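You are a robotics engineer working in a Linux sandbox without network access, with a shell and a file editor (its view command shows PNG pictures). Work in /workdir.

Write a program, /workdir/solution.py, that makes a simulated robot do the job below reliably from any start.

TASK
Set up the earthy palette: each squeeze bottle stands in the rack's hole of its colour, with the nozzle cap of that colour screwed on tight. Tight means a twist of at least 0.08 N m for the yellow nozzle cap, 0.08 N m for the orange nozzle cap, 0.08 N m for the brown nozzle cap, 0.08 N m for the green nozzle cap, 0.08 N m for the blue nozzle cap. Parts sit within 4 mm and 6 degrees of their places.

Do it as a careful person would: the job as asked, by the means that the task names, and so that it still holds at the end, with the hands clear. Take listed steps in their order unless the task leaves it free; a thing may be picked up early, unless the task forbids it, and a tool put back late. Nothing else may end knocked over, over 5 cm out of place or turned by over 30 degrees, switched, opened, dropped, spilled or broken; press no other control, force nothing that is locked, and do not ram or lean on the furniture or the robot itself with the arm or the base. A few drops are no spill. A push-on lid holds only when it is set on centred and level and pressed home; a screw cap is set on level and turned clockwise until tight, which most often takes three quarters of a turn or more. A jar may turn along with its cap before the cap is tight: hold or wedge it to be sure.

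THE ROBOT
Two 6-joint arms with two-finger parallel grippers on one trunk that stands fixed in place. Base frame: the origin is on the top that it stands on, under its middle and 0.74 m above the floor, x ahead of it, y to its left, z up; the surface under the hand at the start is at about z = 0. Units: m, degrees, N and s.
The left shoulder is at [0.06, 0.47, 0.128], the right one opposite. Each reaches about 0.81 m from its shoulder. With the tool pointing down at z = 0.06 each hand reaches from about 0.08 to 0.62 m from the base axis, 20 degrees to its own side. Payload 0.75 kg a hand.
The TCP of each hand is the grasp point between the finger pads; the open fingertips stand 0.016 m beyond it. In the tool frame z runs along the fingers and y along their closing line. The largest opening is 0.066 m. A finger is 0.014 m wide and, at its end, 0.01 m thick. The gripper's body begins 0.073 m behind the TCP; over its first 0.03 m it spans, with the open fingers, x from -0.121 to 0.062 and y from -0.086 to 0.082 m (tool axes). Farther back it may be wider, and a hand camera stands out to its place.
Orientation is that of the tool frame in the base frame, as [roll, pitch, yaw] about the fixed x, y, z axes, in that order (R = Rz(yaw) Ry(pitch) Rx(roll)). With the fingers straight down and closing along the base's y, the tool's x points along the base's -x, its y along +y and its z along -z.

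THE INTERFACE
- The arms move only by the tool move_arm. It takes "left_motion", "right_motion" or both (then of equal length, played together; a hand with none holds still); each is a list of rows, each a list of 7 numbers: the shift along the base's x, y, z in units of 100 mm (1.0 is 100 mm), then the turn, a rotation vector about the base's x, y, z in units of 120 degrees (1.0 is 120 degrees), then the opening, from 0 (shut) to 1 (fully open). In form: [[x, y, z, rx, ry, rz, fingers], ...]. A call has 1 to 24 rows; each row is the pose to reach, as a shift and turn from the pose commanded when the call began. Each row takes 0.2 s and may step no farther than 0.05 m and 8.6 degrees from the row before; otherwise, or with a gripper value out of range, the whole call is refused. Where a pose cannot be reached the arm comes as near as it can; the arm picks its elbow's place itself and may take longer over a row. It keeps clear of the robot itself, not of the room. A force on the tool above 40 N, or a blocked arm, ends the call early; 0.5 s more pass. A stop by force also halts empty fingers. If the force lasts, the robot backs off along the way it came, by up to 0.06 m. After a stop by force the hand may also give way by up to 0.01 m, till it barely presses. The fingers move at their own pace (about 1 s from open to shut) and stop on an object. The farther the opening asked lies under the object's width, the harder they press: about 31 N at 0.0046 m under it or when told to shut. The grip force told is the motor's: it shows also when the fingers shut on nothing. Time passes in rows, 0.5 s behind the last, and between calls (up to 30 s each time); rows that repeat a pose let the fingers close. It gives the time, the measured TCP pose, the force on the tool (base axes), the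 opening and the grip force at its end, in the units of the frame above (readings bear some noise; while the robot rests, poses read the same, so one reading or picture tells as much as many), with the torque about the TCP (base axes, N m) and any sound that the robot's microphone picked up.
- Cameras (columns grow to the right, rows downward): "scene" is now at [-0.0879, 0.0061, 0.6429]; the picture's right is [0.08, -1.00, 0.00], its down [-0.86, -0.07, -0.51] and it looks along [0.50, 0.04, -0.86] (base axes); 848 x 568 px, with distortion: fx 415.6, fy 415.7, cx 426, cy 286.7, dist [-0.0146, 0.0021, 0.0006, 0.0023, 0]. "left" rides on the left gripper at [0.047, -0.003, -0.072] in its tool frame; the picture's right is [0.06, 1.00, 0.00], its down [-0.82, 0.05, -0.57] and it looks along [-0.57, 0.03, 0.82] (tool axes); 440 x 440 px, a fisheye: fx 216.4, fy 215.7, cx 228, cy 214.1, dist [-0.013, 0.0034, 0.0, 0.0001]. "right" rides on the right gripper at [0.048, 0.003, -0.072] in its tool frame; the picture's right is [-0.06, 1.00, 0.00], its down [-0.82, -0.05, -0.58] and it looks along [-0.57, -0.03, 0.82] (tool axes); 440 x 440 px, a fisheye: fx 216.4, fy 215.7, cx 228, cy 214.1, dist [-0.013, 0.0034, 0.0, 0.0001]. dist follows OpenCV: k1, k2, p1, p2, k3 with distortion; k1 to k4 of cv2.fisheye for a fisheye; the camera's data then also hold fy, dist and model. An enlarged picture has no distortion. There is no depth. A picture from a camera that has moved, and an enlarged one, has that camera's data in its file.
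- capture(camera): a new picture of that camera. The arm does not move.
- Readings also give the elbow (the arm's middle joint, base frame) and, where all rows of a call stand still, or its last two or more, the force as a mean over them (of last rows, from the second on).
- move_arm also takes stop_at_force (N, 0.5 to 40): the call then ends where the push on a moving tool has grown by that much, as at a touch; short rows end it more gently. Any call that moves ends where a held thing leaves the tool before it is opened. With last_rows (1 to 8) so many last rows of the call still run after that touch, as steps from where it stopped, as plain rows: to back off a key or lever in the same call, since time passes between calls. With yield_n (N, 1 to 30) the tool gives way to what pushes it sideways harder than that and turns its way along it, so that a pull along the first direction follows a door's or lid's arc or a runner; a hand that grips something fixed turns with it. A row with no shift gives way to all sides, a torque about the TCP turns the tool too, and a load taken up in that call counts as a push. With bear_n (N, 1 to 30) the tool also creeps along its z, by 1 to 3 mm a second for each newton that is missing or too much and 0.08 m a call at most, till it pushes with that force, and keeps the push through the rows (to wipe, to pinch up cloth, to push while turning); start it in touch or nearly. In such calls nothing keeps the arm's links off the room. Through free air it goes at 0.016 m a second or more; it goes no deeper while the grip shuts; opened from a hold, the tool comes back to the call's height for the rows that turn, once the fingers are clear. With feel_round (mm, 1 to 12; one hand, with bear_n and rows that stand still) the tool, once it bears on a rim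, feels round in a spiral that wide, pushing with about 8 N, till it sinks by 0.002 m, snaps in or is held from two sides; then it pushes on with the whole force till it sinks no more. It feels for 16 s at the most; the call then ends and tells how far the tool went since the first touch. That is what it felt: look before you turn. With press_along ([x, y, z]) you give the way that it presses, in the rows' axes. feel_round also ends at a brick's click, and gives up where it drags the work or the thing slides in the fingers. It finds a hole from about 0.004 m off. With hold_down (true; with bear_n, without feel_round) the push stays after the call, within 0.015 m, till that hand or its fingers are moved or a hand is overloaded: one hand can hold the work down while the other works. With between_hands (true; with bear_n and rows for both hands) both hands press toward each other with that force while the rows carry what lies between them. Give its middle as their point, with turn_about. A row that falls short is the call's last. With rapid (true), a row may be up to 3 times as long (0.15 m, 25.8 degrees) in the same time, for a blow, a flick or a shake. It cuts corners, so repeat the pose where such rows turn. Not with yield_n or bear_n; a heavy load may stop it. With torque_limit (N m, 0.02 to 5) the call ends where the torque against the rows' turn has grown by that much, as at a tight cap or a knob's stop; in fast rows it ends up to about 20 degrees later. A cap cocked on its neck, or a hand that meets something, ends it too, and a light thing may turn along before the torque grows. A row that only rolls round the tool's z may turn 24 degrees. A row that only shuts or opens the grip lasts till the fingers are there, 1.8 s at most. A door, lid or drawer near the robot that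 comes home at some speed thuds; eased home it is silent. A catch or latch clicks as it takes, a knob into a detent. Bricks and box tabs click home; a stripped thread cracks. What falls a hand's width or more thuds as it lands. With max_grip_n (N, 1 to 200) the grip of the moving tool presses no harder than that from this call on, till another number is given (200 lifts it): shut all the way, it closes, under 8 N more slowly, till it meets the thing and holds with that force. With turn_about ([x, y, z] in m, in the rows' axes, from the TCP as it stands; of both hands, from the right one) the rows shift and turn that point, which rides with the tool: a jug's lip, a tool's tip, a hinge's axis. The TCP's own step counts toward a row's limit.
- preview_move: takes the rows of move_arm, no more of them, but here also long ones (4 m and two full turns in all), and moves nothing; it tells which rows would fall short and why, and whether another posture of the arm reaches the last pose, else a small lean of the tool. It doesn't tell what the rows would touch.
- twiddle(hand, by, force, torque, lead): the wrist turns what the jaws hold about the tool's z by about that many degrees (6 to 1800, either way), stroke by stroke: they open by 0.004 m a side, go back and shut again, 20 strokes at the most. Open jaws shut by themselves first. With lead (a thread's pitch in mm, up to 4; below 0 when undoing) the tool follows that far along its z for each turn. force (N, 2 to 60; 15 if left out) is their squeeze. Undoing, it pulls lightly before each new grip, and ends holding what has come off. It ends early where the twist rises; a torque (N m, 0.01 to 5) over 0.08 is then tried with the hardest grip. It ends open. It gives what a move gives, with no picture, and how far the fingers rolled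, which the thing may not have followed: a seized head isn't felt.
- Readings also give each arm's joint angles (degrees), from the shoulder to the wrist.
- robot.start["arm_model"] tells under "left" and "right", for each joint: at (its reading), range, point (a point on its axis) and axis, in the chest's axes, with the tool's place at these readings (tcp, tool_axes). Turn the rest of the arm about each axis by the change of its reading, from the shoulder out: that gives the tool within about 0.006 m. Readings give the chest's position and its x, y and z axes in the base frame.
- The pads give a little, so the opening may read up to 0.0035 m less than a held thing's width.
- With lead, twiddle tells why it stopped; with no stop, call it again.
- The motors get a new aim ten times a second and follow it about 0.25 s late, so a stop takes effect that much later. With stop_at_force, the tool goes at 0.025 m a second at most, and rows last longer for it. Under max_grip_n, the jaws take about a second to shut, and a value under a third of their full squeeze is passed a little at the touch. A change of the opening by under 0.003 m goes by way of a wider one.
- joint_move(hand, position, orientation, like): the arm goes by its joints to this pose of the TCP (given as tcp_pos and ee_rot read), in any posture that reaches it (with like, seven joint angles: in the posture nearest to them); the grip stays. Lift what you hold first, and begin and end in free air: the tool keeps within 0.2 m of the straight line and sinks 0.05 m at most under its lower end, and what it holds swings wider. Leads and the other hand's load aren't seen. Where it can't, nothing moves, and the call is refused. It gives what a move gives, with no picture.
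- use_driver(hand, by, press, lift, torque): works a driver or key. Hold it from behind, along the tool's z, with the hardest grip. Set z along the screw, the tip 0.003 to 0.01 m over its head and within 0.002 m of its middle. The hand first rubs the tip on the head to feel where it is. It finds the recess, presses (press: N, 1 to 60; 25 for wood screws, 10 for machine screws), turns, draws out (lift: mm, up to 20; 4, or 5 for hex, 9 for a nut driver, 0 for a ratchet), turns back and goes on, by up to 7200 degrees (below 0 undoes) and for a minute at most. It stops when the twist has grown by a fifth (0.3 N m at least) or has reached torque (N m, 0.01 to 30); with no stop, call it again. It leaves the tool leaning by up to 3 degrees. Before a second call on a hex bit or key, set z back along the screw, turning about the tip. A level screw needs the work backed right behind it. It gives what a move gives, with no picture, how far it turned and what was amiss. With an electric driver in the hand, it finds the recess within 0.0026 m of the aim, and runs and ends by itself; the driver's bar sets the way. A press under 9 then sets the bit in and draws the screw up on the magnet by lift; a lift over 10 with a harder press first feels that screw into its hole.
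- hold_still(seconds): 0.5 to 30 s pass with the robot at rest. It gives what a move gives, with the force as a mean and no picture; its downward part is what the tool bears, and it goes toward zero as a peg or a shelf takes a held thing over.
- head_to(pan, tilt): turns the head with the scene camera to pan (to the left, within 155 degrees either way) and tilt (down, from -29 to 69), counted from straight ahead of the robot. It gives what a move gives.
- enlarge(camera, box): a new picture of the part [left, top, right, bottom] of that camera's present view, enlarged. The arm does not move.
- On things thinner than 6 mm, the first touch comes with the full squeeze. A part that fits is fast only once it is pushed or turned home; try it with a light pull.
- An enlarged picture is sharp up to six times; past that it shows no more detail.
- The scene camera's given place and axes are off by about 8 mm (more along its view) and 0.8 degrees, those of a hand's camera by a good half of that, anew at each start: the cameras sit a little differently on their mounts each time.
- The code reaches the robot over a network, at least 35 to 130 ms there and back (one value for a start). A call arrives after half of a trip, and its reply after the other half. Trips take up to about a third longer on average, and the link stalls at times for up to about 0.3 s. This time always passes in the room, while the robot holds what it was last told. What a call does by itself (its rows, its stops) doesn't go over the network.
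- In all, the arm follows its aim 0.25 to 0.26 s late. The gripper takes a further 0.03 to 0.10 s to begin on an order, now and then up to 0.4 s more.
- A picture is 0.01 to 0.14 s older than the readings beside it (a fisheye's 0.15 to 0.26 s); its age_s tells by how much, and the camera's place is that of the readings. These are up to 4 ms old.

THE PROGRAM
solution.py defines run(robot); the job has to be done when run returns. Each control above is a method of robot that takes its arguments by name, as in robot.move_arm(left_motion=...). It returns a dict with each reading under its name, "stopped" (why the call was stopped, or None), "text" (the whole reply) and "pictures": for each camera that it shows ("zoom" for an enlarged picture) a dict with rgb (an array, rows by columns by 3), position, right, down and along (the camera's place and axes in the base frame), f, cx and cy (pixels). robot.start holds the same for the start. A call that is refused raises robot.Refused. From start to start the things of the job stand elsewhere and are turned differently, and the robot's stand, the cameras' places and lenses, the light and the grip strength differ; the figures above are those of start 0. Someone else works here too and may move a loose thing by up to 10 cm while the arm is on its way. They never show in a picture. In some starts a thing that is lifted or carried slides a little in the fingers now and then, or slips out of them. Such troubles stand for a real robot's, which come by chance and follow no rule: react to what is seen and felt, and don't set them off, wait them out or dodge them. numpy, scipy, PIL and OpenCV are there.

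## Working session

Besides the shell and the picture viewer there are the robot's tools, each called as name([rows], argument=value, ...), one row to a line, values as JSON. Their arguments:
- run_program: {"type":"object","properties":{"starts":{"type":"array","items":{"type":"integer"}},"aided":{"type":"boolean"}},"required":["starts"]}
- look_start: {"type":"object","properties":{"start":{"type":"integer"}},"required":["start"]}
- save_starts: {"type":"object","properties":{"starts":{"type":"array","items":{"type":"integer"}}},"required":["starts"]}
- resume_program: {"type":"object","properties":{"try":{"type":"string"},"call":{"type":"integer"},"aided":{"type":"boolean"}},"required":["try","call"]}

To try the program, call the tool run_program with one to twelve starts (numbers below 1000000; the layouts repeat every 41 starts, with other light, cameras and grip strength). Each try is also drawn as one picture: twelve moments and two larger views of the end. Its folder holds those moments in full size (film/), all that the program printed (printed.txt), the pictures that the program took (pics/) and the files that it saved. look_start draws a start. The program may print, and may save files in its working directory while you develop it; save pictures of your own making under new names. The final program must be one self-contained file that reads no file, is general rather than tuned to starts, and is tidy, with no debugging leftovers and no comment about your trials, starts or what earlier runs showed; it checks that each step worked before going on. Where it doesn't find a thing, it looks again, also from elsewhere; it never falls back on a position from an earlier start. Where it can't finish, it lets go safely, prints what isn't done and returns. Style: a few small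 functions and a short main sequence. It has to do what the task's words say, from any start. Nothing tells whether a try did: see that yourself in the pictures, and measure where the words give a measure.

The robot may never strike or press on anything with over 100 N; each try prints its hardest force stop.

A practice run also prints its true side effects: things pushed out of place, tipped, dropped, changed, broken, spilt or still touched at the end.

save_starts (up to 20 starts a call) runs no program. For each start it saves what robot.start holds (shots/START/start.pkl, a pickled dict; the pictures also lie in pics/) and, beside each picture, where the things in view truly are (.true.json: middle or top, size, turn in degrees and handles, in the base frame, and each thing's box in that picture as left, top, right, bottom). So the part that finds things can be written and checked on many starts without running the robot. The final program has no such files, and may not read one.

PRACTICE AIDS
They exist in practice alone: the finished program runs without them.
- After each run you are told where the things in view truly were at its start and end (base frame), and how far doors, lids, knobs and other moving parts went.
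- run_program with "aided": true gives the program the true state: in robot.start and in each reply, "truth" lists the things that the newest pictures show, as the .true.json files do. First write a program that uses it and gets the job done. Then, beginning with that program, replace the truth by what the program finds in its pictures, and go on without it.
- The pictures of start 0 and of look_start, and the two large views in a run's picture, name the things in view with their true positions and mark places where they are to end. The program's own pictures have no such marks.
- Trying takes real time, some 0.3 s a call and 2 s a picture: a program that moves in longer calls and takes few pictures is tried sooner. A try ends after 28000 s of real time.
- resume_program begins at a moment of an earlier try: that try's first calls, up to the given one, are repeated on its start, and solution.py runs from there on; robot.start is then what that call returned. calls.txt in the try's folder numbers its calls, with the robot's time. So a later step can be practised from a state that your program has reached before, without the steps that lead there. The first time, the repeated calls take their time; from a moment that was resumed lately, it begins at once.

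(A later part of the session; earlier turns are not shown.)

```bash
cd /workdir/dev; cat p1.py p2.py p3.py
```

```text
"""Set up the earthy palette: every bottle into its hole, then every cap screwed on tight.

Lengths are in metres, angles in degrees. A pose is a 4x4 matrix in the base frame; most
functions take stacks of them. A bottle's or cap's pose has its origin at the foot, z along the axis.
"""
import time
from collections import namedtuple
from contextlib import suppress
from functools import cached_property
from itertools import cycle

import cv2
import numpy as np
from numpy.linalg import inv, norm
from scipy.optimize import least_squares, linear_sum_assignment
from scipy.spatial.distance import cdist
from scipy.spatial.transform import Rotation

X, Y, Z = range(3)
UP = np.array([0.0, 0.0, 1.0])

COLOURS = ("yellow", "orange", "brown", "green", "blue")

# profile: corners as (height, radius); bore: the rim of the opening; painted: how many corners bear the colour;
# pinch: the height at which it is held; overlap: how far it slips into or over its place; rests: the leans at which it stays put.
Shape = namedtuple("Shape", "name profile bore painted radius length pinch overlap rests")
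BOTTLE = Shape("bottle", ((0, 0.017), (0.0025, 0.0199), (0.0733, 0.0199), (0.0869, 0.0102), (0.1021, 0.0102)),
               (0.1021, 0.0085), 4, 0.02, 0.102, 0.056, 0.026, (0, 90))
CAP = Shape("cap", ((0, 0.0142), (0.016, 0.0142), (0.017, 0.0126), (0.017, 0.007), (0.0455, 0.0018)),
            (0, 0.011), 5, 0.014, 0.046, 0.012, 0.008, (0, 90, 113))
Thing = namedtuple("Thing", "colour shape")

TABLE = np.array([1.25, 0.7])  # it has walls behind it and on its right
BOARD = np.array([0.74, 0.31, 0.014])
RACK = np.array([0.33, 0.082, 0.034])
LEAFLET, LEAFLET_LEAN = np.array([0.42, 0.3]), 28
HOLES_X, HOLE_Y, HOLE_RADIUS = 0.064 * np.arange(-2, 3), 0.007, 0.0207
LABEL, LABEL_Y = np.array([0.046, 0.018]), -0.029


class Setback(Exception):
    """A step did not work out; the scene has to be looked at anew."""


# ---------------------------------------------------------------- geometry

def shift(x=0.0, y=0.0, z=0.0):
    offset = np.stack(np.broadcast_arrays(x, y, z), -1)
    pose = np.zeros(offset.shape[:-1] + (4, 4)) + np.eye(4)
    pose[..., :3, 3] = offset
    return pose


def turn(axis, angle):
    i, j, angle = (axis + 1) % 3, (axis + 2) % 3, np.radians(angle)
    pose = np.zeros(angle.shape + (4, 4)) + np.eye(4)
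    pose[..., i, i] = pose[..., j, j] = np.cos(angle)
    pose[..., j, i], pose[..., i, j] = np.sin(angle), -np.sin(angle)
    return pose


def nudge(step):
    """The pose made of a shift and a rotation vector."""
    pose = shift(*step[:3])
    pose[:3, :3] = Rotation.from_rotvec(step[3:], degrees=True).as_matrix()
    return pose


def step_between(start, end):
    """Shift and rotation vector, in base axes, that lead from one pose to another."""
    rotation = Rotation.from_matrix(end[..., :3, :3] @ start[..., :3, :3].swapaxes(-1, -2))
    return np.concatenate([place(end) - place(start), rotation.as_rotvec(degrees=True)], -1)


def place(pose):
    return pose[..., :3, 3]


def carry(pose, points):
    return points @ pose[..., :3, :3].swapaxes(-1, -2) + pose[..., None, :3, 3]


def unit(vectors):
    return vectors / (norm(vectors, axis=-1, keepdims=True) + 1e-12)


def heading(vector):
    return np.degrees(np.arctan2(vector[..., 1], vector[..., 0]))


def tilt_of(pose):
    return np.degrees(np.arccos(np.clip(pose[..., 2, 2], -1, 1)))


def lean_of(pose, yaw):
    """How far a pose's z axis leans towards a heading."""
    axis = (turn(Z, -yaw) @ pose)[..., :3, 2]
    return np.degrees(np.arctan2(axis[..., 0], axis[..., 2]))


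def grid(*ranges):
    """Every combination of the values, as one flat array for each range."""
    return [values.ravel() for values in np.meshgrid(*ranges, indexing="ij")]


# ---------------------------------------------------------------- kinematics

SIDES = {"left": 1, "right": -1}
UPPER_ARM, FOREARM, HAND, PINCH, REACH = np.array([0.06, 0.0, 0.3]), 0.3, 0.1997, 0.008, 0.596
# Joints: waist, shoulder, elbow, forearm roll, wrist pitch, wrist twist.
LIMITS = np.array([[-130, -70, 31, -140, 15, -168], [130, 65, 170, 140, 120, 168]])
FRICTION = np.array([0.13, 1.0, 0.42, 0.16, 0.22, 0.17])  # how far each joint trails its command


def shoulder_of(side):
    return np.array([0.06, 0.47 * SIDES[side], 0.128])


def links(side, joints):
    """Poses of the upper arm, the forearm and the tool."""
    waist, shoulder, elbow, roll, pitch, twist = np.moveaxis(joints, -1, 0)
    upper = shift(*shoulder_of(side)) @ turn(Z, waist) @ turn(Y, shoulder)
    fore = upper @ shift(*UPPER_ARM) @ turn(Y, elbow - 90)
    wrist = fore @ shift(FOREARM) @ turn(X, roll) @ turn(Y, pitch) @ turn(X, twist)
    return upper, fore, wrist @ turn(Y, 90) @ shift(z=HAND)


def tool_at(side, joints):
    return links(side, joints)[2]


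def joints_for(side, tool):
    """Joint angles for a tool pose; NaN where it is out of reach."""
    wrist = place(tool @ shift(z=-HAND)) - shoulder_of(side)
    reach, upper, kink = norm(wrist, axis=-1), norm(UPPER_ARM), np.arctan2(UPPER_ARM[0], UPPER_ARM[2])
    with np.errstate(invalid="ignore"):
        opening = np.arccos((upper ** 2 + reach ** 2 - FOREARM ** 2) / (2 * upper * reach))
        shoulder = np.degrees(np.arccos(wrist[..., 2] / reach) - opening - kink)
        elbow = np.degrees(np.arccos((reach ** 2 - upper ** 2 - FOREARM ** 2) / (2 * upper * FOREARM)) + kink)
        rest = turn(Y, 90 - shoulder - elbow) @ turn(Z, -heading(wrist)) @ tool @ turn(Y, -90)
        hand = np.degrees([np.arctan2(rest[..., 1, 0], -rest[..., 2, 0]), np.arccos(rest[..., 0, 0]),
                           np.arctan2(rest[..., 0, 1], rest[..., 0, 2])])
    return np.stack([heading(wrist), shoulder, elbow, *hand], -1)


def allowed(joints):
    return ((joints >= LIMITS[0]) & (joints <= LIMITS[1])).all(-1)


def within_reach(side, tool):
    """The pose leaned about the TCP, if need be, until the arm reaches it."""
    out, back = place(tool) - shoulder_of(side), -tool[..., :3, 2]
    far, axis = norm(out, axis=-1), unit(np.cross(out, back))
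    least, given = np.arccos(np.clip([(REACH ** 2 - far ** 2 - HAND ** 2) / (2 * far * HAND), (unit(out) * back).sum(-1)], -1, 1))
    lean = Rotation.from_rotvec((axis * np.maximum(least - given, 0)[..., None]).reshape(-1, 3)).as_matrix()
    leaned = tool.copy()
    leaned[..., :3, :3] = lean.reshape(far.shape + (3, 3)) @ tool[..., :3, :3]
    return leaned


def hand_pose(point, yaw, tilt=0.0):
    """The tool pinching at a point with its closing line level, leaning about that line."""
    return shift(*np.moveaxis(point, -1, 0)) @ turn(Z, yaw) @ turn(Y, np.add(tilt, 180)) @ shift(z=-PINCH)


def above(tool, height):
    """The tool drawn back upwards, square to its closing line."""
    way = unit(UP - tool[..., 2:3, 1] * tool[..., :3, 1]) * np.expand_dims(height, -1)
    return shift(*np.moveaxis(way, -1, 0)) @ tool


def hand_balls(width):
    """The hand as balls (x, y, z, radius) in the tool frame."""
    balls = [(-0.088, 0, -0.113, 0.038), (-0.05, 0, -0.125, 0.025), (0.05, 0, -0.081, 0.018),
             (0, 0, -0.145, 0.04), (0, 0, -0.2, 0.045)]
    balls += [(x, y, -0.092, 0.026) for x in (-0.018, 0.012) for y in np.linspace(-0.064, 0.064, 5)]
    for z, half, radius in ((14, 7, 2), (9, 9, 3), (2, 12, 4.5), (-8, 15, 7), (-22, 20, 10), (-40, 26, 13), (-58, 30, 14)):
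        balls += [(x * (half - radius) / 1000, y * (width / 2 + radius / 1000), z / 1000, radius / 1000)
                  for x in (-1, 1) for y in (-1, 1)]
    return np.array(balls)


def thing_balls(shape):
    heights = np.arange(0.7 * shape.radius, shape.length, 0.009)
    return np.c_[np.outer(heights, UP), np.interp(heights, *np.transpose(shape.profile))]


def moved_balls(pose, balls):
    centres = carry(pose, balls[:, :3])
    return np.concatenate([centres, np.broadcast_to(balls[:, 3:], centres.shape[:-1] + (1,))], -1)


FINGERS = slice(15, None)
UPPER_BALLS = np.array([(0, 0, z, 0.04) for z in (0.18, 0.24, 0.3)] + [(*UPPER_ARM, 0.06)])
FORE_BALLS = np.array([(x, 0, 0, 0.05) for x in np.arange(0.05, FOREARM, 0.05)])


def arm_balls(side, joints, hand):
    return np.concatenate([moved_balls(*pair) for pair in zip(links(side, joints), (UPPER_BALLS, FORE_BALLS, hand))], -2)


# ---------------------------------------------------------------- pictures and edges

# Log ratios (red to green, green to blue), against grey: the five COLOURS, then grey things and wood.
TINTS = (((0.19, 0.7), (0.22, 1.0), (0.27, 1.4)), ((0.52, 0.5), (0.62, 0.75), (0.72, 1.15)),
         ((0.22, 0.08), (0.33, 0.22), (0.38, 0.42)), ((-0.2, 0.4), (-0.42, 0.62)), ((-0.12, -0.3), (-0.33, -0.52)),
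         ((0, 0), (0.05, 0.1)), ((0.13, 0.28), (0.17, 0.4)))
GREY, WOOD = 5, 6


def tint_gaps(rgb, grey):
    """How far colours lie from each entry of TINTS."""
    tones = np.log(rgb * grey.mean() / grey + 6)
    warm, sallow = tones[..., 0] - tones[..., 1], tones[..., 1] - tones[..., 2]
    return np.array([np.min([4 * (warm - u) ** 2 + (sallow - v) ** 2 for u, v in tints], 0) for tints in TINTS])


class View:
    """A picture together with the pose and lens of its camera."""

    def __init__(self, picture, grey=(1, 1, 1)):
        self.rgb, self.grey = np.asarray(picture["rgb"], np.float32), np.float32(grey)
        self.tones, self.light = np.log(self.rgb + 10), (self.rgb / 255) ** 2.2  # blur is even only in the light itself
        self.pose = shift(*picture["position"])
        self.pose[:3, :3] = Rotation.from_matrix(np.array([picture[k] for k in ("right", "down", "along")]).T).as_matrix()
        self.focal = np.array([picture["f"], picture.get("fy", picture["f"])])
        self.centre = np.array([picture["cx"], picture["cy"]])
        self.size = np.array(self.rgb.shape[1::-1])
        self.fisheye, self.lens = picture.get("model") == "fisheye", picture.get("dist", np.zeros(4))
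        self.given, self.reading = self.pose, None
        self.in_front = self.blockers = np.zeros((0, 4))  # balls that hide what is behind them

    def project(self, points, pose=None):
        local = carry(inv(self.pose if pose is None else pose), points)
        flat = local[..., :2] / np.maximum(local[..., 2:], 1e-3)
        square = (flat ** 2).sum(-1, keepdims=True)
        if self.fisheye:
            angle = np.arctan(np.sqrt(square))
            flat = unit(flat) * angle * np.polyval([*self.lens[::-1], 1], angle ** 2)
        else:
            skew = np.array([self.lens[3], self.lens[2]])
            flat = flat * (np.polyval([self.lens[1], self.lens[0], 1], square) + 2 * (flat @ skew)[..., None]) + square * skew
        return flat * self.focal + self.centre

    @cached_property
    def paints(self):
        """For each pixel, the index in TINTS of the nearest colour."""
        return tint_gaps(cv2.GaussianBlur(self.rgb, None, 0.6), self.grey).argmin(0).astype(np.uint8)

    def shows(self, index):
        return (self.paints == index).astype(np.float32)

    def erase(self, points):
        """Take no notice of the colours within the hull of some points."""
        points = points[unit(points - place(self.pose)) @ self.pose[:3, 2] > 0.3]
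        if len(points):
            cv2.fillConvexPoly(self.paints, cv2.convexHull(np.int32(self.project(points).round())), len(TINTS))

    def block(self, balls):
        """Reckon with these balls besides those that are always in front."""
        self.blockers = np.vstack([self.in_front, balls])

    def sees(self, points):
        """Whether points lie in the picture and behind none of the blocking balls."""
        pixels, rays, balls = self.project(points), points - place(self.pose), self.blockers[:, :3] - place(self.pose)
        along = np.clip(unit(rays) @ balls.T, 0, norm(rays, axis=1)[:, None])
        hidden = norm(along[..., None] * unit(rays)[:, None] - balls, axis=-1) < self.blockers[:, 3] + 0.003
        lit = not self.fisheye or norm(pixels - self.centre, axis=1) < 0.48 * self.size[0]
        return ((pixels > 4) & (pixels < self.size - 5)).all(1) & ~hidden.any(1) & lit


def sample(image, pixels):
    """Image values at a 2-D array of pixel positions."""
    return cv2.remap(image, pixels.astype(np.float32), None, cv2.INTER_LINEAR, borderMode=cv2.BORDER_REPLICATE)


def find_edges(view, image, outline, reach):
    """The strongest edge across each outline point: its pixel, its normal and whether there is one."""
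    pixels = view.project(outline[:, :3])
    along = unit(view.project(outline[:, :3] + 1e-4 * outline[:, 3:]) - pixels)
    across, steps = along[:, ::-1] * [1, -1], np.arange(-reach - 1.5, reach + 1.6, 0.5)
    lines = pixels[:, None] + steps[:, None] * across[:, None]
    profile = sum(sample(image, lines + side * along[:, None]) for side in (-1, 0, 1)) / 3
    slope, steps = norm((profile[:, 4:] - profile[:, :-4]) / (profile.mean(1, keepdims=True) + 0.008), axis=-1), steps[2:-2]
    best = np.clip((slope * np.exp(-0.5 * (steps / reach) ** 2)).argmax(1), 1, len(steps) - 2)
    before, peak, after = (slope[np.arange(len(best)), best + k] for k in (-1, 0, 1))
    offset = steps[best] + 0.5 * np.clip((before - after) / (2 * (before - 2 * peak + after) - 1e-6), -1, 1)
    return pixels + offset[:, None] * across, across, (peak > 0.17) & (peak >= before) & (peak >= after)


Fit = namedtuple("Fit", "pose share weight")


def moved_outline(pose, outline):
    return np.c_[carry(pose, outline[:, :3]), outline[:, 3:] @ pose[:3, :3].T]


def fit_outline(view, outline, pose, spread, reaches, axes=None, image=None):
    """Move a pose until its outline lies on the picture's edges, searching ever fewer pixels to each side.

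    The outline holds points and tangents in the thing's own frame, or is a function of the eye's place that gives them.
    spread is how far the pose may be off, along and about the axes. The fit's share is the part of the outline
    that is matched; its weight is the inverse of the doubt that is left.
    """
    axes = pose if axes is None else axes
    start, step = inv(axes) @ pose, np.zeros(6)
    for reach in reaches:
        shown = outline(place(inv(pose) @ view.pose)) if callable(outline) else outline
        shown = shown[view.sees(carry(pose, shown[:, :3]))]
        if len(shown) < 20:
            return Fit(pose, 0.0, np.zeros((6, 6)))
        pixels, normals, found = find_edges(view, view.light if image is None else image, moved_outline(pose, shown), reach)

        def misses(trial):
            return ((view.project(carry(axes @ nudge(trial * spread) @ start, shown[:, :3])) - pixels) * normals).sum(1)[found]

        scale = max(reach / 4, 0.5)
        result = least_squares(lambda trial: np.r_[np.arcsinh(3 * misses(trial) / scale) / 3, trial], step, max_nfev=15)
        step, pose = result.x, axes @ nudge(result.x * spread) @ start
    return Fit(pose, (np.abs(misses(step)) < reach / 2).sum() / len(shown), np.linalg.qr(result.jac)[1] / spread)


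def rectangle(width, depth, x=0.0, y=0.0, pitch=0.008):
    """Points and tangents round a rectangle."""
    rows = [(x + t, y + side * depth / 2, 0, 1, 0, 0) for side in (-1, 1) for t in np.arange(pitch / 2, width, pitch) - width / 2]
    rows += [(x + side * width / 2, y + t, 0, 0, 1, 0) for side in (-1, 1) for t in np.arange(pitch / 2, depth, pitch) - depth / 2]
    return np.array(rows)


def circle(radius, x=0.0, y=0.0, z=0.0, count=24):
    angle = np.arange(count) * 2 * np.pi / count
    cos, sin = np.cos(angle), np.sin(angle)
    return np.c_[x + radius * cos, y + radius * sin, z + 0 * cos, -sin, cos, 0 * cos]


RACK_OUTLINE = np.vstack([rectangle(*RACK[:2])] + [circle(HOLE_RADIUS, x, HOLE_Y) for x in HOLES_X]
                         + [rectangle(*LABEL, x, LABEL_Y, 0.006) for x in HOLES_X])
TABLE_OUTLINE = np.array([row for row in rectangle(*TABLE, y=-TABLE[1] / 2) if row[1] > -0.6])
BOARD_OUTLINE = rectangle(*BOARD[:2], pitch=0.01)
LEAFLET_OUTLINE = rectangle(*LEAFLET, y=LEAFLET[1] / 2)


def flatten(view, image, plane, half, cell):
    """The image as it lies on a plane, in a square about the plane's origin."""
    ticks = cell * np.arange(-round(half / cell), round(half / cell) + 1)
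    x, y = np.meshgrid(ticks, ticks)
    return sample(image, view.project(carry(plane, np.stack([x, y, 0 * x], -1))))


def edge_field(image):
    """The direction of the edges at each pixel, as cosine and sine of twice its angle; zero where there are none."""
    down, right = np.gradient(cv2.GaussianBlur(image, None, 0.7), axis=(0, 1))
    doubled = ((right + 1j * down) ** 2).sum(-1) / ((right ** 2 + down ** 2).sum(-1) + 0.004)
    return cv2.GaussianBlur(np.dstack([doubled.real, doubled.imag]).astype(np.float32), None, 0.8)


def search_plane(view, outline, plane, reach, yaws, cell=0.003):
    """The pose within a plane at which a flat outline lies best along the picture's edges."""
    half = round(norm(outline[:, :2], axis=1).max() / cell) + 1
    field = edge_field(flatten(view, view.tones, plane, reach + half * cell, cell))
    results = []
    for yaw in yaws:
        spots = np.round(carry(turn(Z, yaw), outline[:, :3]) / cell).astype(int) + half
        angles = 2 * np.radians(heading(outline[:, 3:]) + yaw + 90)
        template = np.zeros((2 * half + 1, 2 * half + 1, 2), np.float32)
        template[spots[:, 1], spots[:, 0]] = np.c_[np.cos(angles), np.sin(angles)]
        scores = cv2.matchTemplate(field, template, cv2.TM_CCORR)
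        _, score, _, spot = cv2.minMaxLoc(scores)
        results.append((score, yaw, *((np.array(spot) - len(scores) // 2) * cell)))
    _, yaw, x, y = max(results)
    return plane @ shift(x, y) @ turn(Z, yaw)


FREE = np.array([0.02, 0.02, 0.02, 4, 4, 4])
FLAT = np.array([0.02, 0.02, 1e-5, 1e-3, 1e-3, 4])


# ---------------------------------------------------------------- bottles and caps in pictures

def round_outline(shape, eye):
    """The rims and flanks of a bottle or cap that show as edges from a point of view."""
    heights, radii = np.transpose([(0, 0), *shape.profile, (shape.profile[-1][0], 0)])
    rise, flare = np.diff(heights), np.diff(radii)
    rows = [circle(shape.bore[1], z=shape.bore[0], count=40)] if abs(eye[2] - shape.bore[0]) > 0.4 * norm(eye[:2]) else []
    for corner in range(1, len(radii) - 1):
        rim = circle(radii[corner], z=heights[corner], count=int(4000 * radii[corner]))
        below, above = (rise[face] * (unit(rim[:, :2]) @ eye[:2] - radii[face]) > flare[face] * (eye[2] - heights[face])
                        for face in (corner - 1, corner))
        rows.append(rim[(below != above) | (below & (corner == shape.painted < len(shape.profile)))])
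    for face in np.flatnonzero(rise):
        cos = (radii[face] + flare[face] / rise[face] * (eye[2] - heights[face])) / norm(eye[:2])
        for angle in np.radians(heading(eye)) + np.arccos(cos) * np.array([-1, 1]) if abs(cos) < 1 else ():
            start = np.array([radii[face] * np.cos(angle), radii[face] * np.sin(angle), heights[face]])
            line = np.array([flare[face] * np.cos(angle), flare[face] * np.sin(angle), rise[face]])
            parts = np.linspace(0, 1, int(norm(np.cross(line, unit(eye - start))) / 0.0015) + 2)[1:-1, None]
            rows.append(np.c_[start + parts * line, unit(line) + 0 * parts])
    rows = np.vstack(rows)
    rays = rows[:, None, :3] + np.arange(0.002, 0.1, 0.002)[:, None] * unit(eye - rows[:, None, :3])
    inside = norm(rays[..., :2], axis=-1) < np.interp(rays[..., 2], heights[1:-1], radii[1:-1], 0, 0) - 0.0002
    return rows[~inside.any(1)]


def resting(shape, point, yaw, lean):
    """The pose of a thing that leans towards a heading and touches the level of a point with its middle above it."""
    heights, radii = np.transpose(shape.profile)
    angle = np.radians(lean)[..., None]
    height = (radii * np.abs(np.sin(angle)) - (heights - shape.length / 2) * np.cos(angle)).max(-1)
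    return shift(*np.moveaxis(point, -1, 0)) @ shift(z=height) @ turn(Z, yaw) @ turn(Y, lean) @ shift(z=-shape.length / 2)


def middle_of(shape, pose):
    return place(pose @ shift(z=shape.length / 2))


def silhouette(shape, rings, tilt, size):
    """What to expect at each pixel: the colour, no background (less so on faces seen at a glance, which mirror), edges."""
    mask, (rise, flare) = np.zeros((size, size, 3), np.float32), np.diff(shape.profile, axis=0).T
    facing = np.maximum(np.cos(np.arctan2(rise, -flare) - np.radians(tilt)), 0.4)
    for face in range(len(rise))[::1 if tilt < 90 else -1]:
        weights = (1, 1, -0.7 * facing[face] ** 2) if face + 1 < shape.painted else (0, 1, 0)
        cv2.fillConvexPoly(mask, cv2.convexHull(np.vstack(rings[face:face + 2])), weights, shift=4)
    if tilt < 35:
        cv2.fillConvexPoly(mask, rings[-1], (1, 1, 0), shift=4)
    return np.dstack([mask[..., 0], mask[..., 2], edge_field(mask[..., :2])])


def match_colour(view, thing, poses, reach, cell=0.001):
    """Slide the silhouette of each pose across the line of sight to where it suits the picture best.

    Gives, best first, (merit, share of the silhouette that has the colour, pose moved there).
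    """
    shape, middle = thing.shape, middle_of(thing.shape, poses[0])
    ray = place(view.pose) - middle
    plane = shift(*middle) @ turn(Z, heading(ray)) @ turn(Y, np.degrees(np.arccos(unit(ray)[2])))
    rims = np.array([circle(radius, z=height)[:, :3] for height, radius in (*shape.profile, shape.bore)])
    rims = carry((inv(plane) @ poses)[:, None], rims)
    rims = rims[..., :2] / np.maximum(1 - rims[..., 2:] / norm(ray), 0.3) / cell
    half, results = int(np.abs(rims).max()) + 3, []
    colour, background, tones = (flatten(view, image, plane, reach + half * cell, cell) for image in
                                 (view.shows(COLOURS.index(thing.colour)), view.shows(GREY) + view.shows(WOOD), view.tones))
    flat = np.dstack([colour, background, edge_field(tones)])
    for pose, rings in zip(poses, np.int32((rims + half) * 16)):
        template = silhouette(shape, rings, tilt_of(inv(plane) @ pose), 2 * half + 1)
        _, merit, _, (x, y) = cv2.minMaxLoc(cv2.matchTemplate(flat, template, cv2.TM_CCORR))
        share = (flat[y:y + len(template), x:x + len(template)] * template)[..., :2].sum() / template[..., 0].sum()
        results.append((merit, share, shift(*plane[:3, :2] @ (np.array([x, y]) + half - len(flat) // 2) * cell) @ pose))
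    return sorted(results, key=lambda result: -result[0])


def fit_thing(view, thing, pose, spread, axes=np.eye(4)):
    """Refine the pose of a bottle or cap on its edges; spread is given along and about the axes, at its middle."""
    middle = middle_of(thing.shape, pose)
    millimetre = norm(view.project(middle + np.eye(3) / 1000) - view.project(middle[None])) / np.sqrt(2)
    paint = cv2.GaussianBlur(view.shows(COLOURS.index(thing.colour)), None, 0.8)
    axes = shift(*(middle - place(axes))) @ axes
    for image, reaches in ((np.dstack([view.light, paint + 0.1]), (3, 2)), (view.light, (1.2, 0.8))):
        fit = fit_outline(view, lambda eye: round_outline(thing.shape, eye), pose, np.array(spread),
                          [max(reach * millimetre, 2) for reach in reaches], axes, image)
        pose = fit.pose
    return fit


def slid_to_height(shape, pose, eye, height):
    """The pose moved along the line of sight until its middle is at a height."""
    ray = middle_of(shape, pose) - eye
    return shift(*(ray * ((height - eye[2]) / ray[2] - 1))) @ pose
```

```bash
cd /workdir/dev; cat p4.py p5.py
```

```text
# ---------------------------------------------------------------- cameras and arms

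class Camera:
    """A camera whose true pose differs from the given one by errors that calibration finds."""

    def __init__(self, robot, name):
        self.robot, self.name, self.grey = robot, name, np.ones(3)
        self.errors = np.zeros(len(self.DOUBT))

    def develop(self, picture):
        view = View(picture, self.grey)
        view.pose = self.true_pose(view)
        return view

    def look(self):
        """A picture taken at rest."""
        time.sleep(0.3)
        self.view = self.develop(self.robot.capture(camera=self.name)["pictures"][self.name])
        return self.view


class Head(Camera):
    DOUBT = np.array([0.008, 0.008, 0.012, 0.8, 0.8, 0.8])

    def __init__(self, robot):
        super().__init__(robot, "scene")
        self.pans = cycle((0, 8, -8))

    def aim_anew(self):
        self.robot.head_to(pan=next(self.pans), tilt=60)

    def true_pose(self, view):
        pivot = shift(*place(view.given))
        return pivot @ nudge(self.errors) @ inv(pivot) @ view.given

    def close_up(self, point, radius=0.1):
        """An enlarged picture of what lies round a point of the last one."""
        view = self.view
        half = view.size * np.clip(radius * view.focal[1] / norm(point - place(view.pose)) / view.size[1], 1 / 12, 0.4)
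        centre = np.clip(view.project(point[None])[0], half, view.size - half)
        box = np.r_[centre - half, centre + half].astype(int).tolist()
        return self.develop(self.robot.enlarge(camera=self.name, box=box)["pictures"]["zoom"])


ROW_LIMITS = np.array([0.05, 8.6])
WIDEST = 0.066
STIFFNESS = np.array([4.6, 4.0])  # of shoulder and elbow, N m for each degree


def parked(side):
    return joints_for(side, hand_pose(np.array([0.38, 0.42 * SIDES[side], 0.26]), -9 * SIDES[side]))


def spaced(points, lengths, steps):
    """Points along a polyline at the given distances from its start."""
    distances = np.r_[0, np.cumsum(lengths + 1e-9)]
    return np.stack([np.interp(steps, distances, column) for column in points.T], -1)


def filled(route, pitch):
    """A route of joint angles with steps of no more than a pitch."""
    lengths = np.abs(np.diff(route, axis=0)).max(1)
    return spaced(route, lengths, np.linspace(0, lengths.sum(), int(lengths.sum() / pitch) + 8))


class Arm(Camera):
    """One arm with its camera: what is commanded, where it truly is, and what it holds."""

    DOUBT = np.repeat([2, 2, 0.004, 0.5], 3)  # the joints' zeros, then the camera's mount

    def __init__(self, robot, side):
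        super().__init__(robot, side)
        self.side, self.opening, self.held, self.hold = side, WIDEST, None, None
        self.note(robot.start)
        self.lens = inv(self.tool) @ View(robot.start["pictures"][side]).pose
        self.anchor()

    def note(self, reply):
        tool = shift(*reply[self.side + "_tcp_pos"])
        tool[:3, :3] = Rotation.from_euler("xyz", reply[self.side + "_ee_rot"], degrees=True).as_matrix()
        self.reading, self.width = joints_for(self.side, tool), reply[self.side + "_grip_width"]
        self.twist = np.dot(reply[self.side + "_ft_torque"], -tool[:3, 2])

    @property
    def joints(self):
        return self.reading + self.errors[:6]

    @property
    def tool(self):
        return tool_at(self.side, self.joints)

    def develop(self, picture):
        view = View(picture, self.grey)
        view.reading = self.reading
        view.in_front = view.blockers = moved_balls(self.tool, hand_balls(self.width)[FINGERS])
        view.pose = self.true_pose(view)
        return view

    def true_pose(self, view):
        tool, read = tool_at(self.side, view.reading + self.errors[:6]), tool_at(self.side, view.reading)
        return tool @ nudge(self.errors[6:]) @ inv(read) @ view.given

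    def anchor(self):
        """Command the parking pose absolutely, so that later relative commands are known exactly."""
        self.command = parked(self.side) - self.errors[:6]
        tool = tool_at(self.side, self.command)
        angles = Rotation.from_matrix(tool[:3, :3]).as_euler("xyz", degrees=True)
        self.note(self.robot.joint_move(hand=self.side, position=place(tool).tolist(), orientation=angles.tolist()))
        self.sag = self.command - self.reading

    def motion(self, commands):
        """Joint commands as the robot takes them, one to a row."""
        steps = step_between(tool_at(self.side, self.command), tool_at(self.side, commands))
        rows = np.c_[steps * np.repeat([10, 1 / 120], 3), np.full(len(commands), self.opening / WIDEST)]
        return {self.side + "_motion": rows.tolist()}

    def send(self, commands):
        for part in np.array_split(commands, -(-len(commands) // 24)):
            reply = self.robot.move_arm(**self.motion(part))
            self.note(reply)
            self.command = part[-1]
            if reply["stopped"] or "out of reach" in reply["text"]:
                self.command = self.reading + (0 if reply["stopped"] else self.sag)
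                raise Setback(f"the {self.side} arm was stopped: {reply['stopped'] or 'out of reach'}")

    def admits(self, joints):
        """Whether the robot, which keeps clear of itself, lets the arm go straight to a posture."""
        command = joints - self.errors[:6] + self.sag + FRICTION * np.sign(joints - self.joints)
        return "short" not in self.robot.preview_move(**self.motion(command[None]))["text"]

    def follow(self, waypoints, speed, learning):
        """Move through true joint angles at a share of the top speed, leading each joint by its sag and friction.

        What is missed at the end is put down to sag by the share `learning`, which must be 0 in contact.
        """
        route = filled(np.vstack([self.joints, waypoints]), 0.5) - self.errors[:6]
        lag, commands = np.clip(self.command - self.reading - self.sag, -FRICTION, FRICTION), [self.command]
        for previous, joints in zip(route, route[1:]):
            lag = np.clip(lag + (joints - previous) / 0.15 * FRICTION, -FRICTION, FRICTION)
            commands.append(joints + self.sag + lag)
        self.glide(np.array(commands), speed)
        self.sag += learning * np.clip(route[-1] - self.reading, -1.5, 1.5)

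    def glide(self, commands, speed):
        """Play a path of joint commands at an even pace, easing into its end."""
        tools = tool_at(self.side, commands)
        lengths = (norm(step_between(tools[:-1], tools[1:]).reshape(-1, 2, 3), axis=-1) / ROW_LIMITS).max(1)
        paces = np.cumsum([1] * int(lengths.sum() / speed + 0.7) + [0.4])
        self.send(spaced(commands, lengths, lengths.sum() * paces / paces[-1]))

    def line(self, tool, speed=0.35, learning=0.5):
        """Move the tool straight to a pose, as far as the arm's reach lets it."""
        start = self.tool
        step = step_between(start, tool)
        tools = [shift(*place(start)) @ nudge(step * part) @ shift(*-place(start)) @ start for part in np.linspace(0.2, 1, 5)]
        route = joints_for(self.side, within_reach(self.side, np.array(tools)))
        if not np.all(np.abs(np.diff(np.vstack([self.joints, route]), axis=0)) < 40):
            raise Setback(f"the {self.side} arm cannot move straight to its goal")
        self.follow(route, speed, learning)

    def settle(self, tool, tolerance):
        """Move the tool to a pose in free air and correct it until it is within a tolerance."""
        for _ in range(4):
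            self.line(tool)
            miss = norm(place(tool) - place(self.tool))
            if miss < tolerance:
                break
        if miss > tolerance + 0.003:
            raise Setback(f"something is in the way of the {self.side} hand")

    def spin(self, angle):
        """Turn the wrist's twist joint alone."""
        self.send(self.command + np.outer(np.linspace(0, angle, int(abs(angle) / 22) + 2)[1:], np.eye(6)[5]))

    def press(self, force):
        """Bear straight down on what the tool rests on, loading shoulder and elbow so that it does not push sideways."""
        _, fore, tool = links(self.side, self.joints)
        levers = norm((place(tool) - [shoulder_of(self.side), place(fore)])[:, :2], axis=1)
        command = self.reading + self.sag
        command[1:3] += force * levers / STIFFNESS + [FRICTION[1] * (force > 0), 0]
        self.glide(np.array([self.command, command]), 0.3)

    def grip(self, opening):
        self.opening = opening
        self.send(self.command[None])


# ---------------------------------------------------------------- the workplace

THINGS = [Thing(colour, shape) for shape in (BOTTLE, CAP) for colour in COLOURS]
THREAD, FULL_THREAD = 0.006, 720  # how far a cap screws down, and over what angle
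MAST_BALLS = np.array([(0, 0, 0, 0.055)] + [(-0.2 * z, 0, z, 0.04) for z in np.arange(0.04, 0.6, 0.04)])
BASE_BALLS = np.array([(0, 0, 0, 0.045)] + [(*point[:3], radius) for ring, z, radius in ((0.066, -0.07, 0.042), (0.085, -0.128, 0.018))
                                           for point in circle(ring, z=z, count=12)])  # from the shoulder


def slab(top, size):
    """A box, as the pose of its middle and its half size, from the pose of its top face."""
    return top @ shift(z=-size[2] / 2), np.divide(size, 2)


def corners(box):
    return carry(box[0], np.transpose(grid(*np.outer(box[1], (-1, 1)))))


def box_gap(box, points):
    """Distance of points from a box; negative inside."""
    beyond = np.abs(carry(inv(box[0]), points)) - box[1]
    return norm(np.maximum(beyond, 0), axis=-1) + np.minimum(beyond.max(-1), 0)


class Cell:
    """The robot and what it knows of its workplace."""

    def __init__(self, robot):
        self.head, self.arms = Head(robot), [Arm(robot, side) for side in SIDES]
        self.rack = self.holes = self.board = self.leaflet = None
        self.table = None  # its least and greatest x and y
        self.loose, self.placed, self.tight = {}, set(), set()
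        self.sweeps, self.mishaps = 0, np.zeros((0, 6))  # postures in which something went wrong

    def goal(self, thing):
        height = 0 if thing.shape is BOTTLE else BOTTLE.length - CAP.overlap - THREAD * (thing in self.tight)
        return self.rack @ shift(self.holes[thing.colour], HOLE_Y, height - BOTTLE.overlap)

    def things(self):
        return self.loose | {thing: self.goal(thing) for thing in self.placed}

    def held(self):
        return [arm.held for arm in self.arms if arm.held]

    def missing(self):
        return [thing for thing in THINGS if thing not in (*self.loose, *self.placed, *self.held())]

    def forget(self, thing):
        self.loose.pop(thing, None)
        self.placed.discard(thing)
        self.tight.discard(thing)

    def board_gap(self, points):
        """Distance from the board's edge as seen from above; negative over the board."""
        return box_gap((self.board, BOARD / 2 + UP), points)

    def floor_at(self, points):
        return BOARD[2] * (self.board_gap(points) < 0)

    def robot_balls(self, without=None):
        balls = [MAST_BALLS] + [moved_balls(shift(*shoulder_of(side)), BASE_BALLS) for side in SIDES]
        return np.vstack(balls + [arm_balls(arm.side, arm.joints, hand_balls(arm.width)) for arm in self.arms if arm is not without])

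    def thing_balls(self, without=None, ahead=False):
        """All things but one; ahead adds the bottles where they are going to stand."""
        things = [*self.things().items(), *((thing, self.goal(thing)) for thing in THINGS if ahead and thing.shape is BOTTLE)]
        return np.vstack([moved_balls(pose, thing_balls(thing.shape)) for thing, pose in things if thing != without] + [np.zeros((0, 4))])

    def boxes(self):
        """Rack, leaflet and walls; as long as no thing has been found, also all the space where one may be."""
        (_, right), (back, _) = self.table
        boxes = [slab(self.rack, RACK), slab(self.leaflet @ shift(y=LEAFLET[1] / 2, z=0.005), (*(LEAFLET + 0.02), 0.06)),
                 slab(shift(back + 0.5, 0, 2), (1, 4, 4)), slab(shift(0, right - 0.5, 2), (4, 1, 4))]
        return boxes if self.things() else boxes + [slab(shift(0.4, 0, 0.13), (0.8, 1.2, 0.13))]


def find_rack(view, guess, reach, yaws, spread):
    """The best fit of the rack near a guess; its row of holes also matches when shifted by one."""
    start = search_plane(view, RACK_OUTLINE, guess, reach, yaws)
    fits = [fit_outline(view, RACK_OUTLINE, start @ shift(x), spread, (6, 4, 2, 1.5)) for x in HOLES_X[np.abs(HOLES_X) < reach]]
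    return max(fits, key=lambda fit: fit.share)


def tone_of(view, plane, size):
    """The colour in which a picture shows most of a rectangle."""
    x, y = grid(*np.linspace(-0.47, 0.47, 40) * np.array(size)[:2, None])
    points = carry(plane, np.c_[x, y, 0 * x])
    return np.median(sample(view.rgb, view.project(points[view.sees(points)])[None])[0], 0)


def read_labels(cell, view):
    """The place of each colour's hole along the rack."""
    tones = np.array([tone_of(view, cell.rack @ shift(x, LABEL_Y), LABEL - 0.006) for x in HOLES_X])
    return dict(zip(COLOURS, HOLES_X[linear_sum_assignment(tint_gaps(tones, cell.head.grey)[:len(COLOURS)])[1]]))


def find_furniture(cell):
    """Find the grey board, the leaflet behind it and the edges of the table."""
    view = cell.head.look()
    board = search_plane(view, BOARD_OUTLINE, shift(0.3, 0, BOARD[2]) @ turn(Z, -90), 0.15, range(-8, 9))
    cell.board = fit_outline(view, BOARD_OUTLINE, board, FLAT, (3, 2)).pose
    cell.head.grey = view.grey = tone_of(view, cell.board, BOARD)
    plane = cell.board @ shift(y=BOARD[1] / 2 + 0.025, z=-BOARD[2]) @ turn(X, 90 - LEAFLET_LEAN)
    leaflet = search_plane(view, LEAFLET_OUTLINE, plane, 0.17, range(-2, 3))
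    ray = place(leaflet) - place(view.pose)
    cell.leaflet = shift(*(-ray * leaflet[2, 3] / ray[2])) @ leaflet
    back, middle, _ = place(search_plane(view, TABLE_OUTLINE, shift(0.68) @ turn(Z, -90), 0.11, range(-1, 2), 0.005))
    cell.table = np.array([[back - TABLE[1], middle - TABLE[0] / 2], [back - 0.025, middle + TABLE[0] / 2]])


# ---------------------------------------------------------------- calibration

def adjust(cell, sightings):
    """Fit the errors of cameras and joints, and the rack's place, to all sightings of it; gives their misfits."""
    cameras, rack = [cell.head, *cell.arms], cell.rack
    doubts = [camera.DOUBT for camera in cameras] + [FLAT]

    def misses(values):
        *errors, step = np.split(values * np.concatenate(doubts), np.cumsum([len(doubt) for doubt in doubts[:-1]]))
        for camera, error in zip(cameras, errors):
            camera.errors = error
        cell.rack = rack @ nudge(step)
        gaps = np.array([inv(fit.pose) @ view.pose @ inv(camera.true_pose(view)) @ cell.rack for camera, view, fit in sightings])
        gaps = np.array([fit.weight for _, _, fit in sightings]) @ step_between(np.eye(4), gaps)[..., None]
        return np.r_[gaps.ravel() / 3, values]

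    start = np.concatenate([camera.errors / camera.DOUBT for camera in cameras] + [np.zeros(6)])
    return norm(misses(least_squares(misses, start, max_nfev=8).x)[:-len(start)].reshape(-1, 6), axis=1)


def viewpoints(cell, arm, count):
    """Postures from which the hand's camera looks down on the rack: the best first, then as unlike as can be."""
    x, y, z, yaw, tilt = grid(*np.linspace(-0.2, 0.2, 5) * [[1], [1]], (0.13, 0.18), np.arange(0, 360, 30), (-30, 0, 30))
    tools = hand_pose(place(cell.rack) + np.c_[x, y, z], yaw, tilt)
    seen, joints = carry(inv(tools @ arm.lens), corners(slab(cell.rack, RACK))), joints_for(arm.side, tools)
    merit = unit(seen)[..., 2].mean(1) + unit(place(tools @ arm.lens) - place(cell.rack))[:, 2] / 2
    usable = allowed(joints)
    usable[usable] = clearance(cell, arm, joints[usable], hand_balls(WIDEST)) > 0.015
    joints = joints[usable][np.argsort(-merit[usable])[:50]]
    spots, chosen = joints * [1, 1, 1, 0.7, 0.7, 0.3], [0]
    while len(chosen) < count:
        chosen.append(cdist(spots, spots[chosen]).min(1).argmax())
    return joints[chosen]


def sight(cell, sightings, camera, view, guess):
    """Add a picture of the rack to the calibration, if it agrees with those before."""
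    fit = fit_outline(view, RACK_OUTLINE, guess, FREE, (10, 6, 4, 2, 1.5))
    if fit.share > 0.45 and adjust(cell, sightings + [(camera, view, fit)]).max() < 6:
        sightings.append((camera, view, fit))
        return True
    if not sightings:
        raise Setback("the rack is not to be seen")
    adjust(cell, sightings)
    return False


def calibrate_hand(cell, sightings, arm):
    """Take the hand's camera round the rack."""
    tones = []
    for joints in viewpoints(cell, arm, 10):
        travel(cell, arm, joints)
        view = arm.look()
        if sight(cell, sightings, arm, view, cell.rack if tones else find_rack(view, cell.rack, 0.035, range(-8, 9, 2), FREE).pose):
            tones.append(tone_of(view, cell.board, BOARD))
        if len(tones) == 6:
            break
    park(cell, arm)
    if len(tones) < 4:
        raise Setback(f"the {arm.side} hand's pictures of the rack do not agree")
    arm.grey = np.median(tones, 0)


def calibrate(cell):
    """Learn how cameras and joints truly sit, from pictures of the rack."""
    for camera in (cell.head, *cell.arms):
        camera.errors = 0 * camera.DOUBT
    cell.head.aim_anew()
    rack = find_rack(cell.head.look(), shift(0.3, 0, BOARD[2] + RACK[2]), 0.3, np.arange(0, 360, 2.5), FREE).pose
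    cell.rack, sightings = shift(*place(rack)[:2], BOARD[2] + RACK[2]) @ turn(Z, heading(rack[:3, 0])), []
    close_up = cell.head.close_up(place(rack), 0.19)
    sight(cell, sightings, cell.head, close_up, rack)
    find_furniture(cell)
    for arm in cell.arms:
        calibrate_hand(cell, sightings, arm)
    find_furniture(cell)
    close_up.pose = cell.head.true_pose(close_up)
    cell.holes = read_labels(cell, close_up)
```

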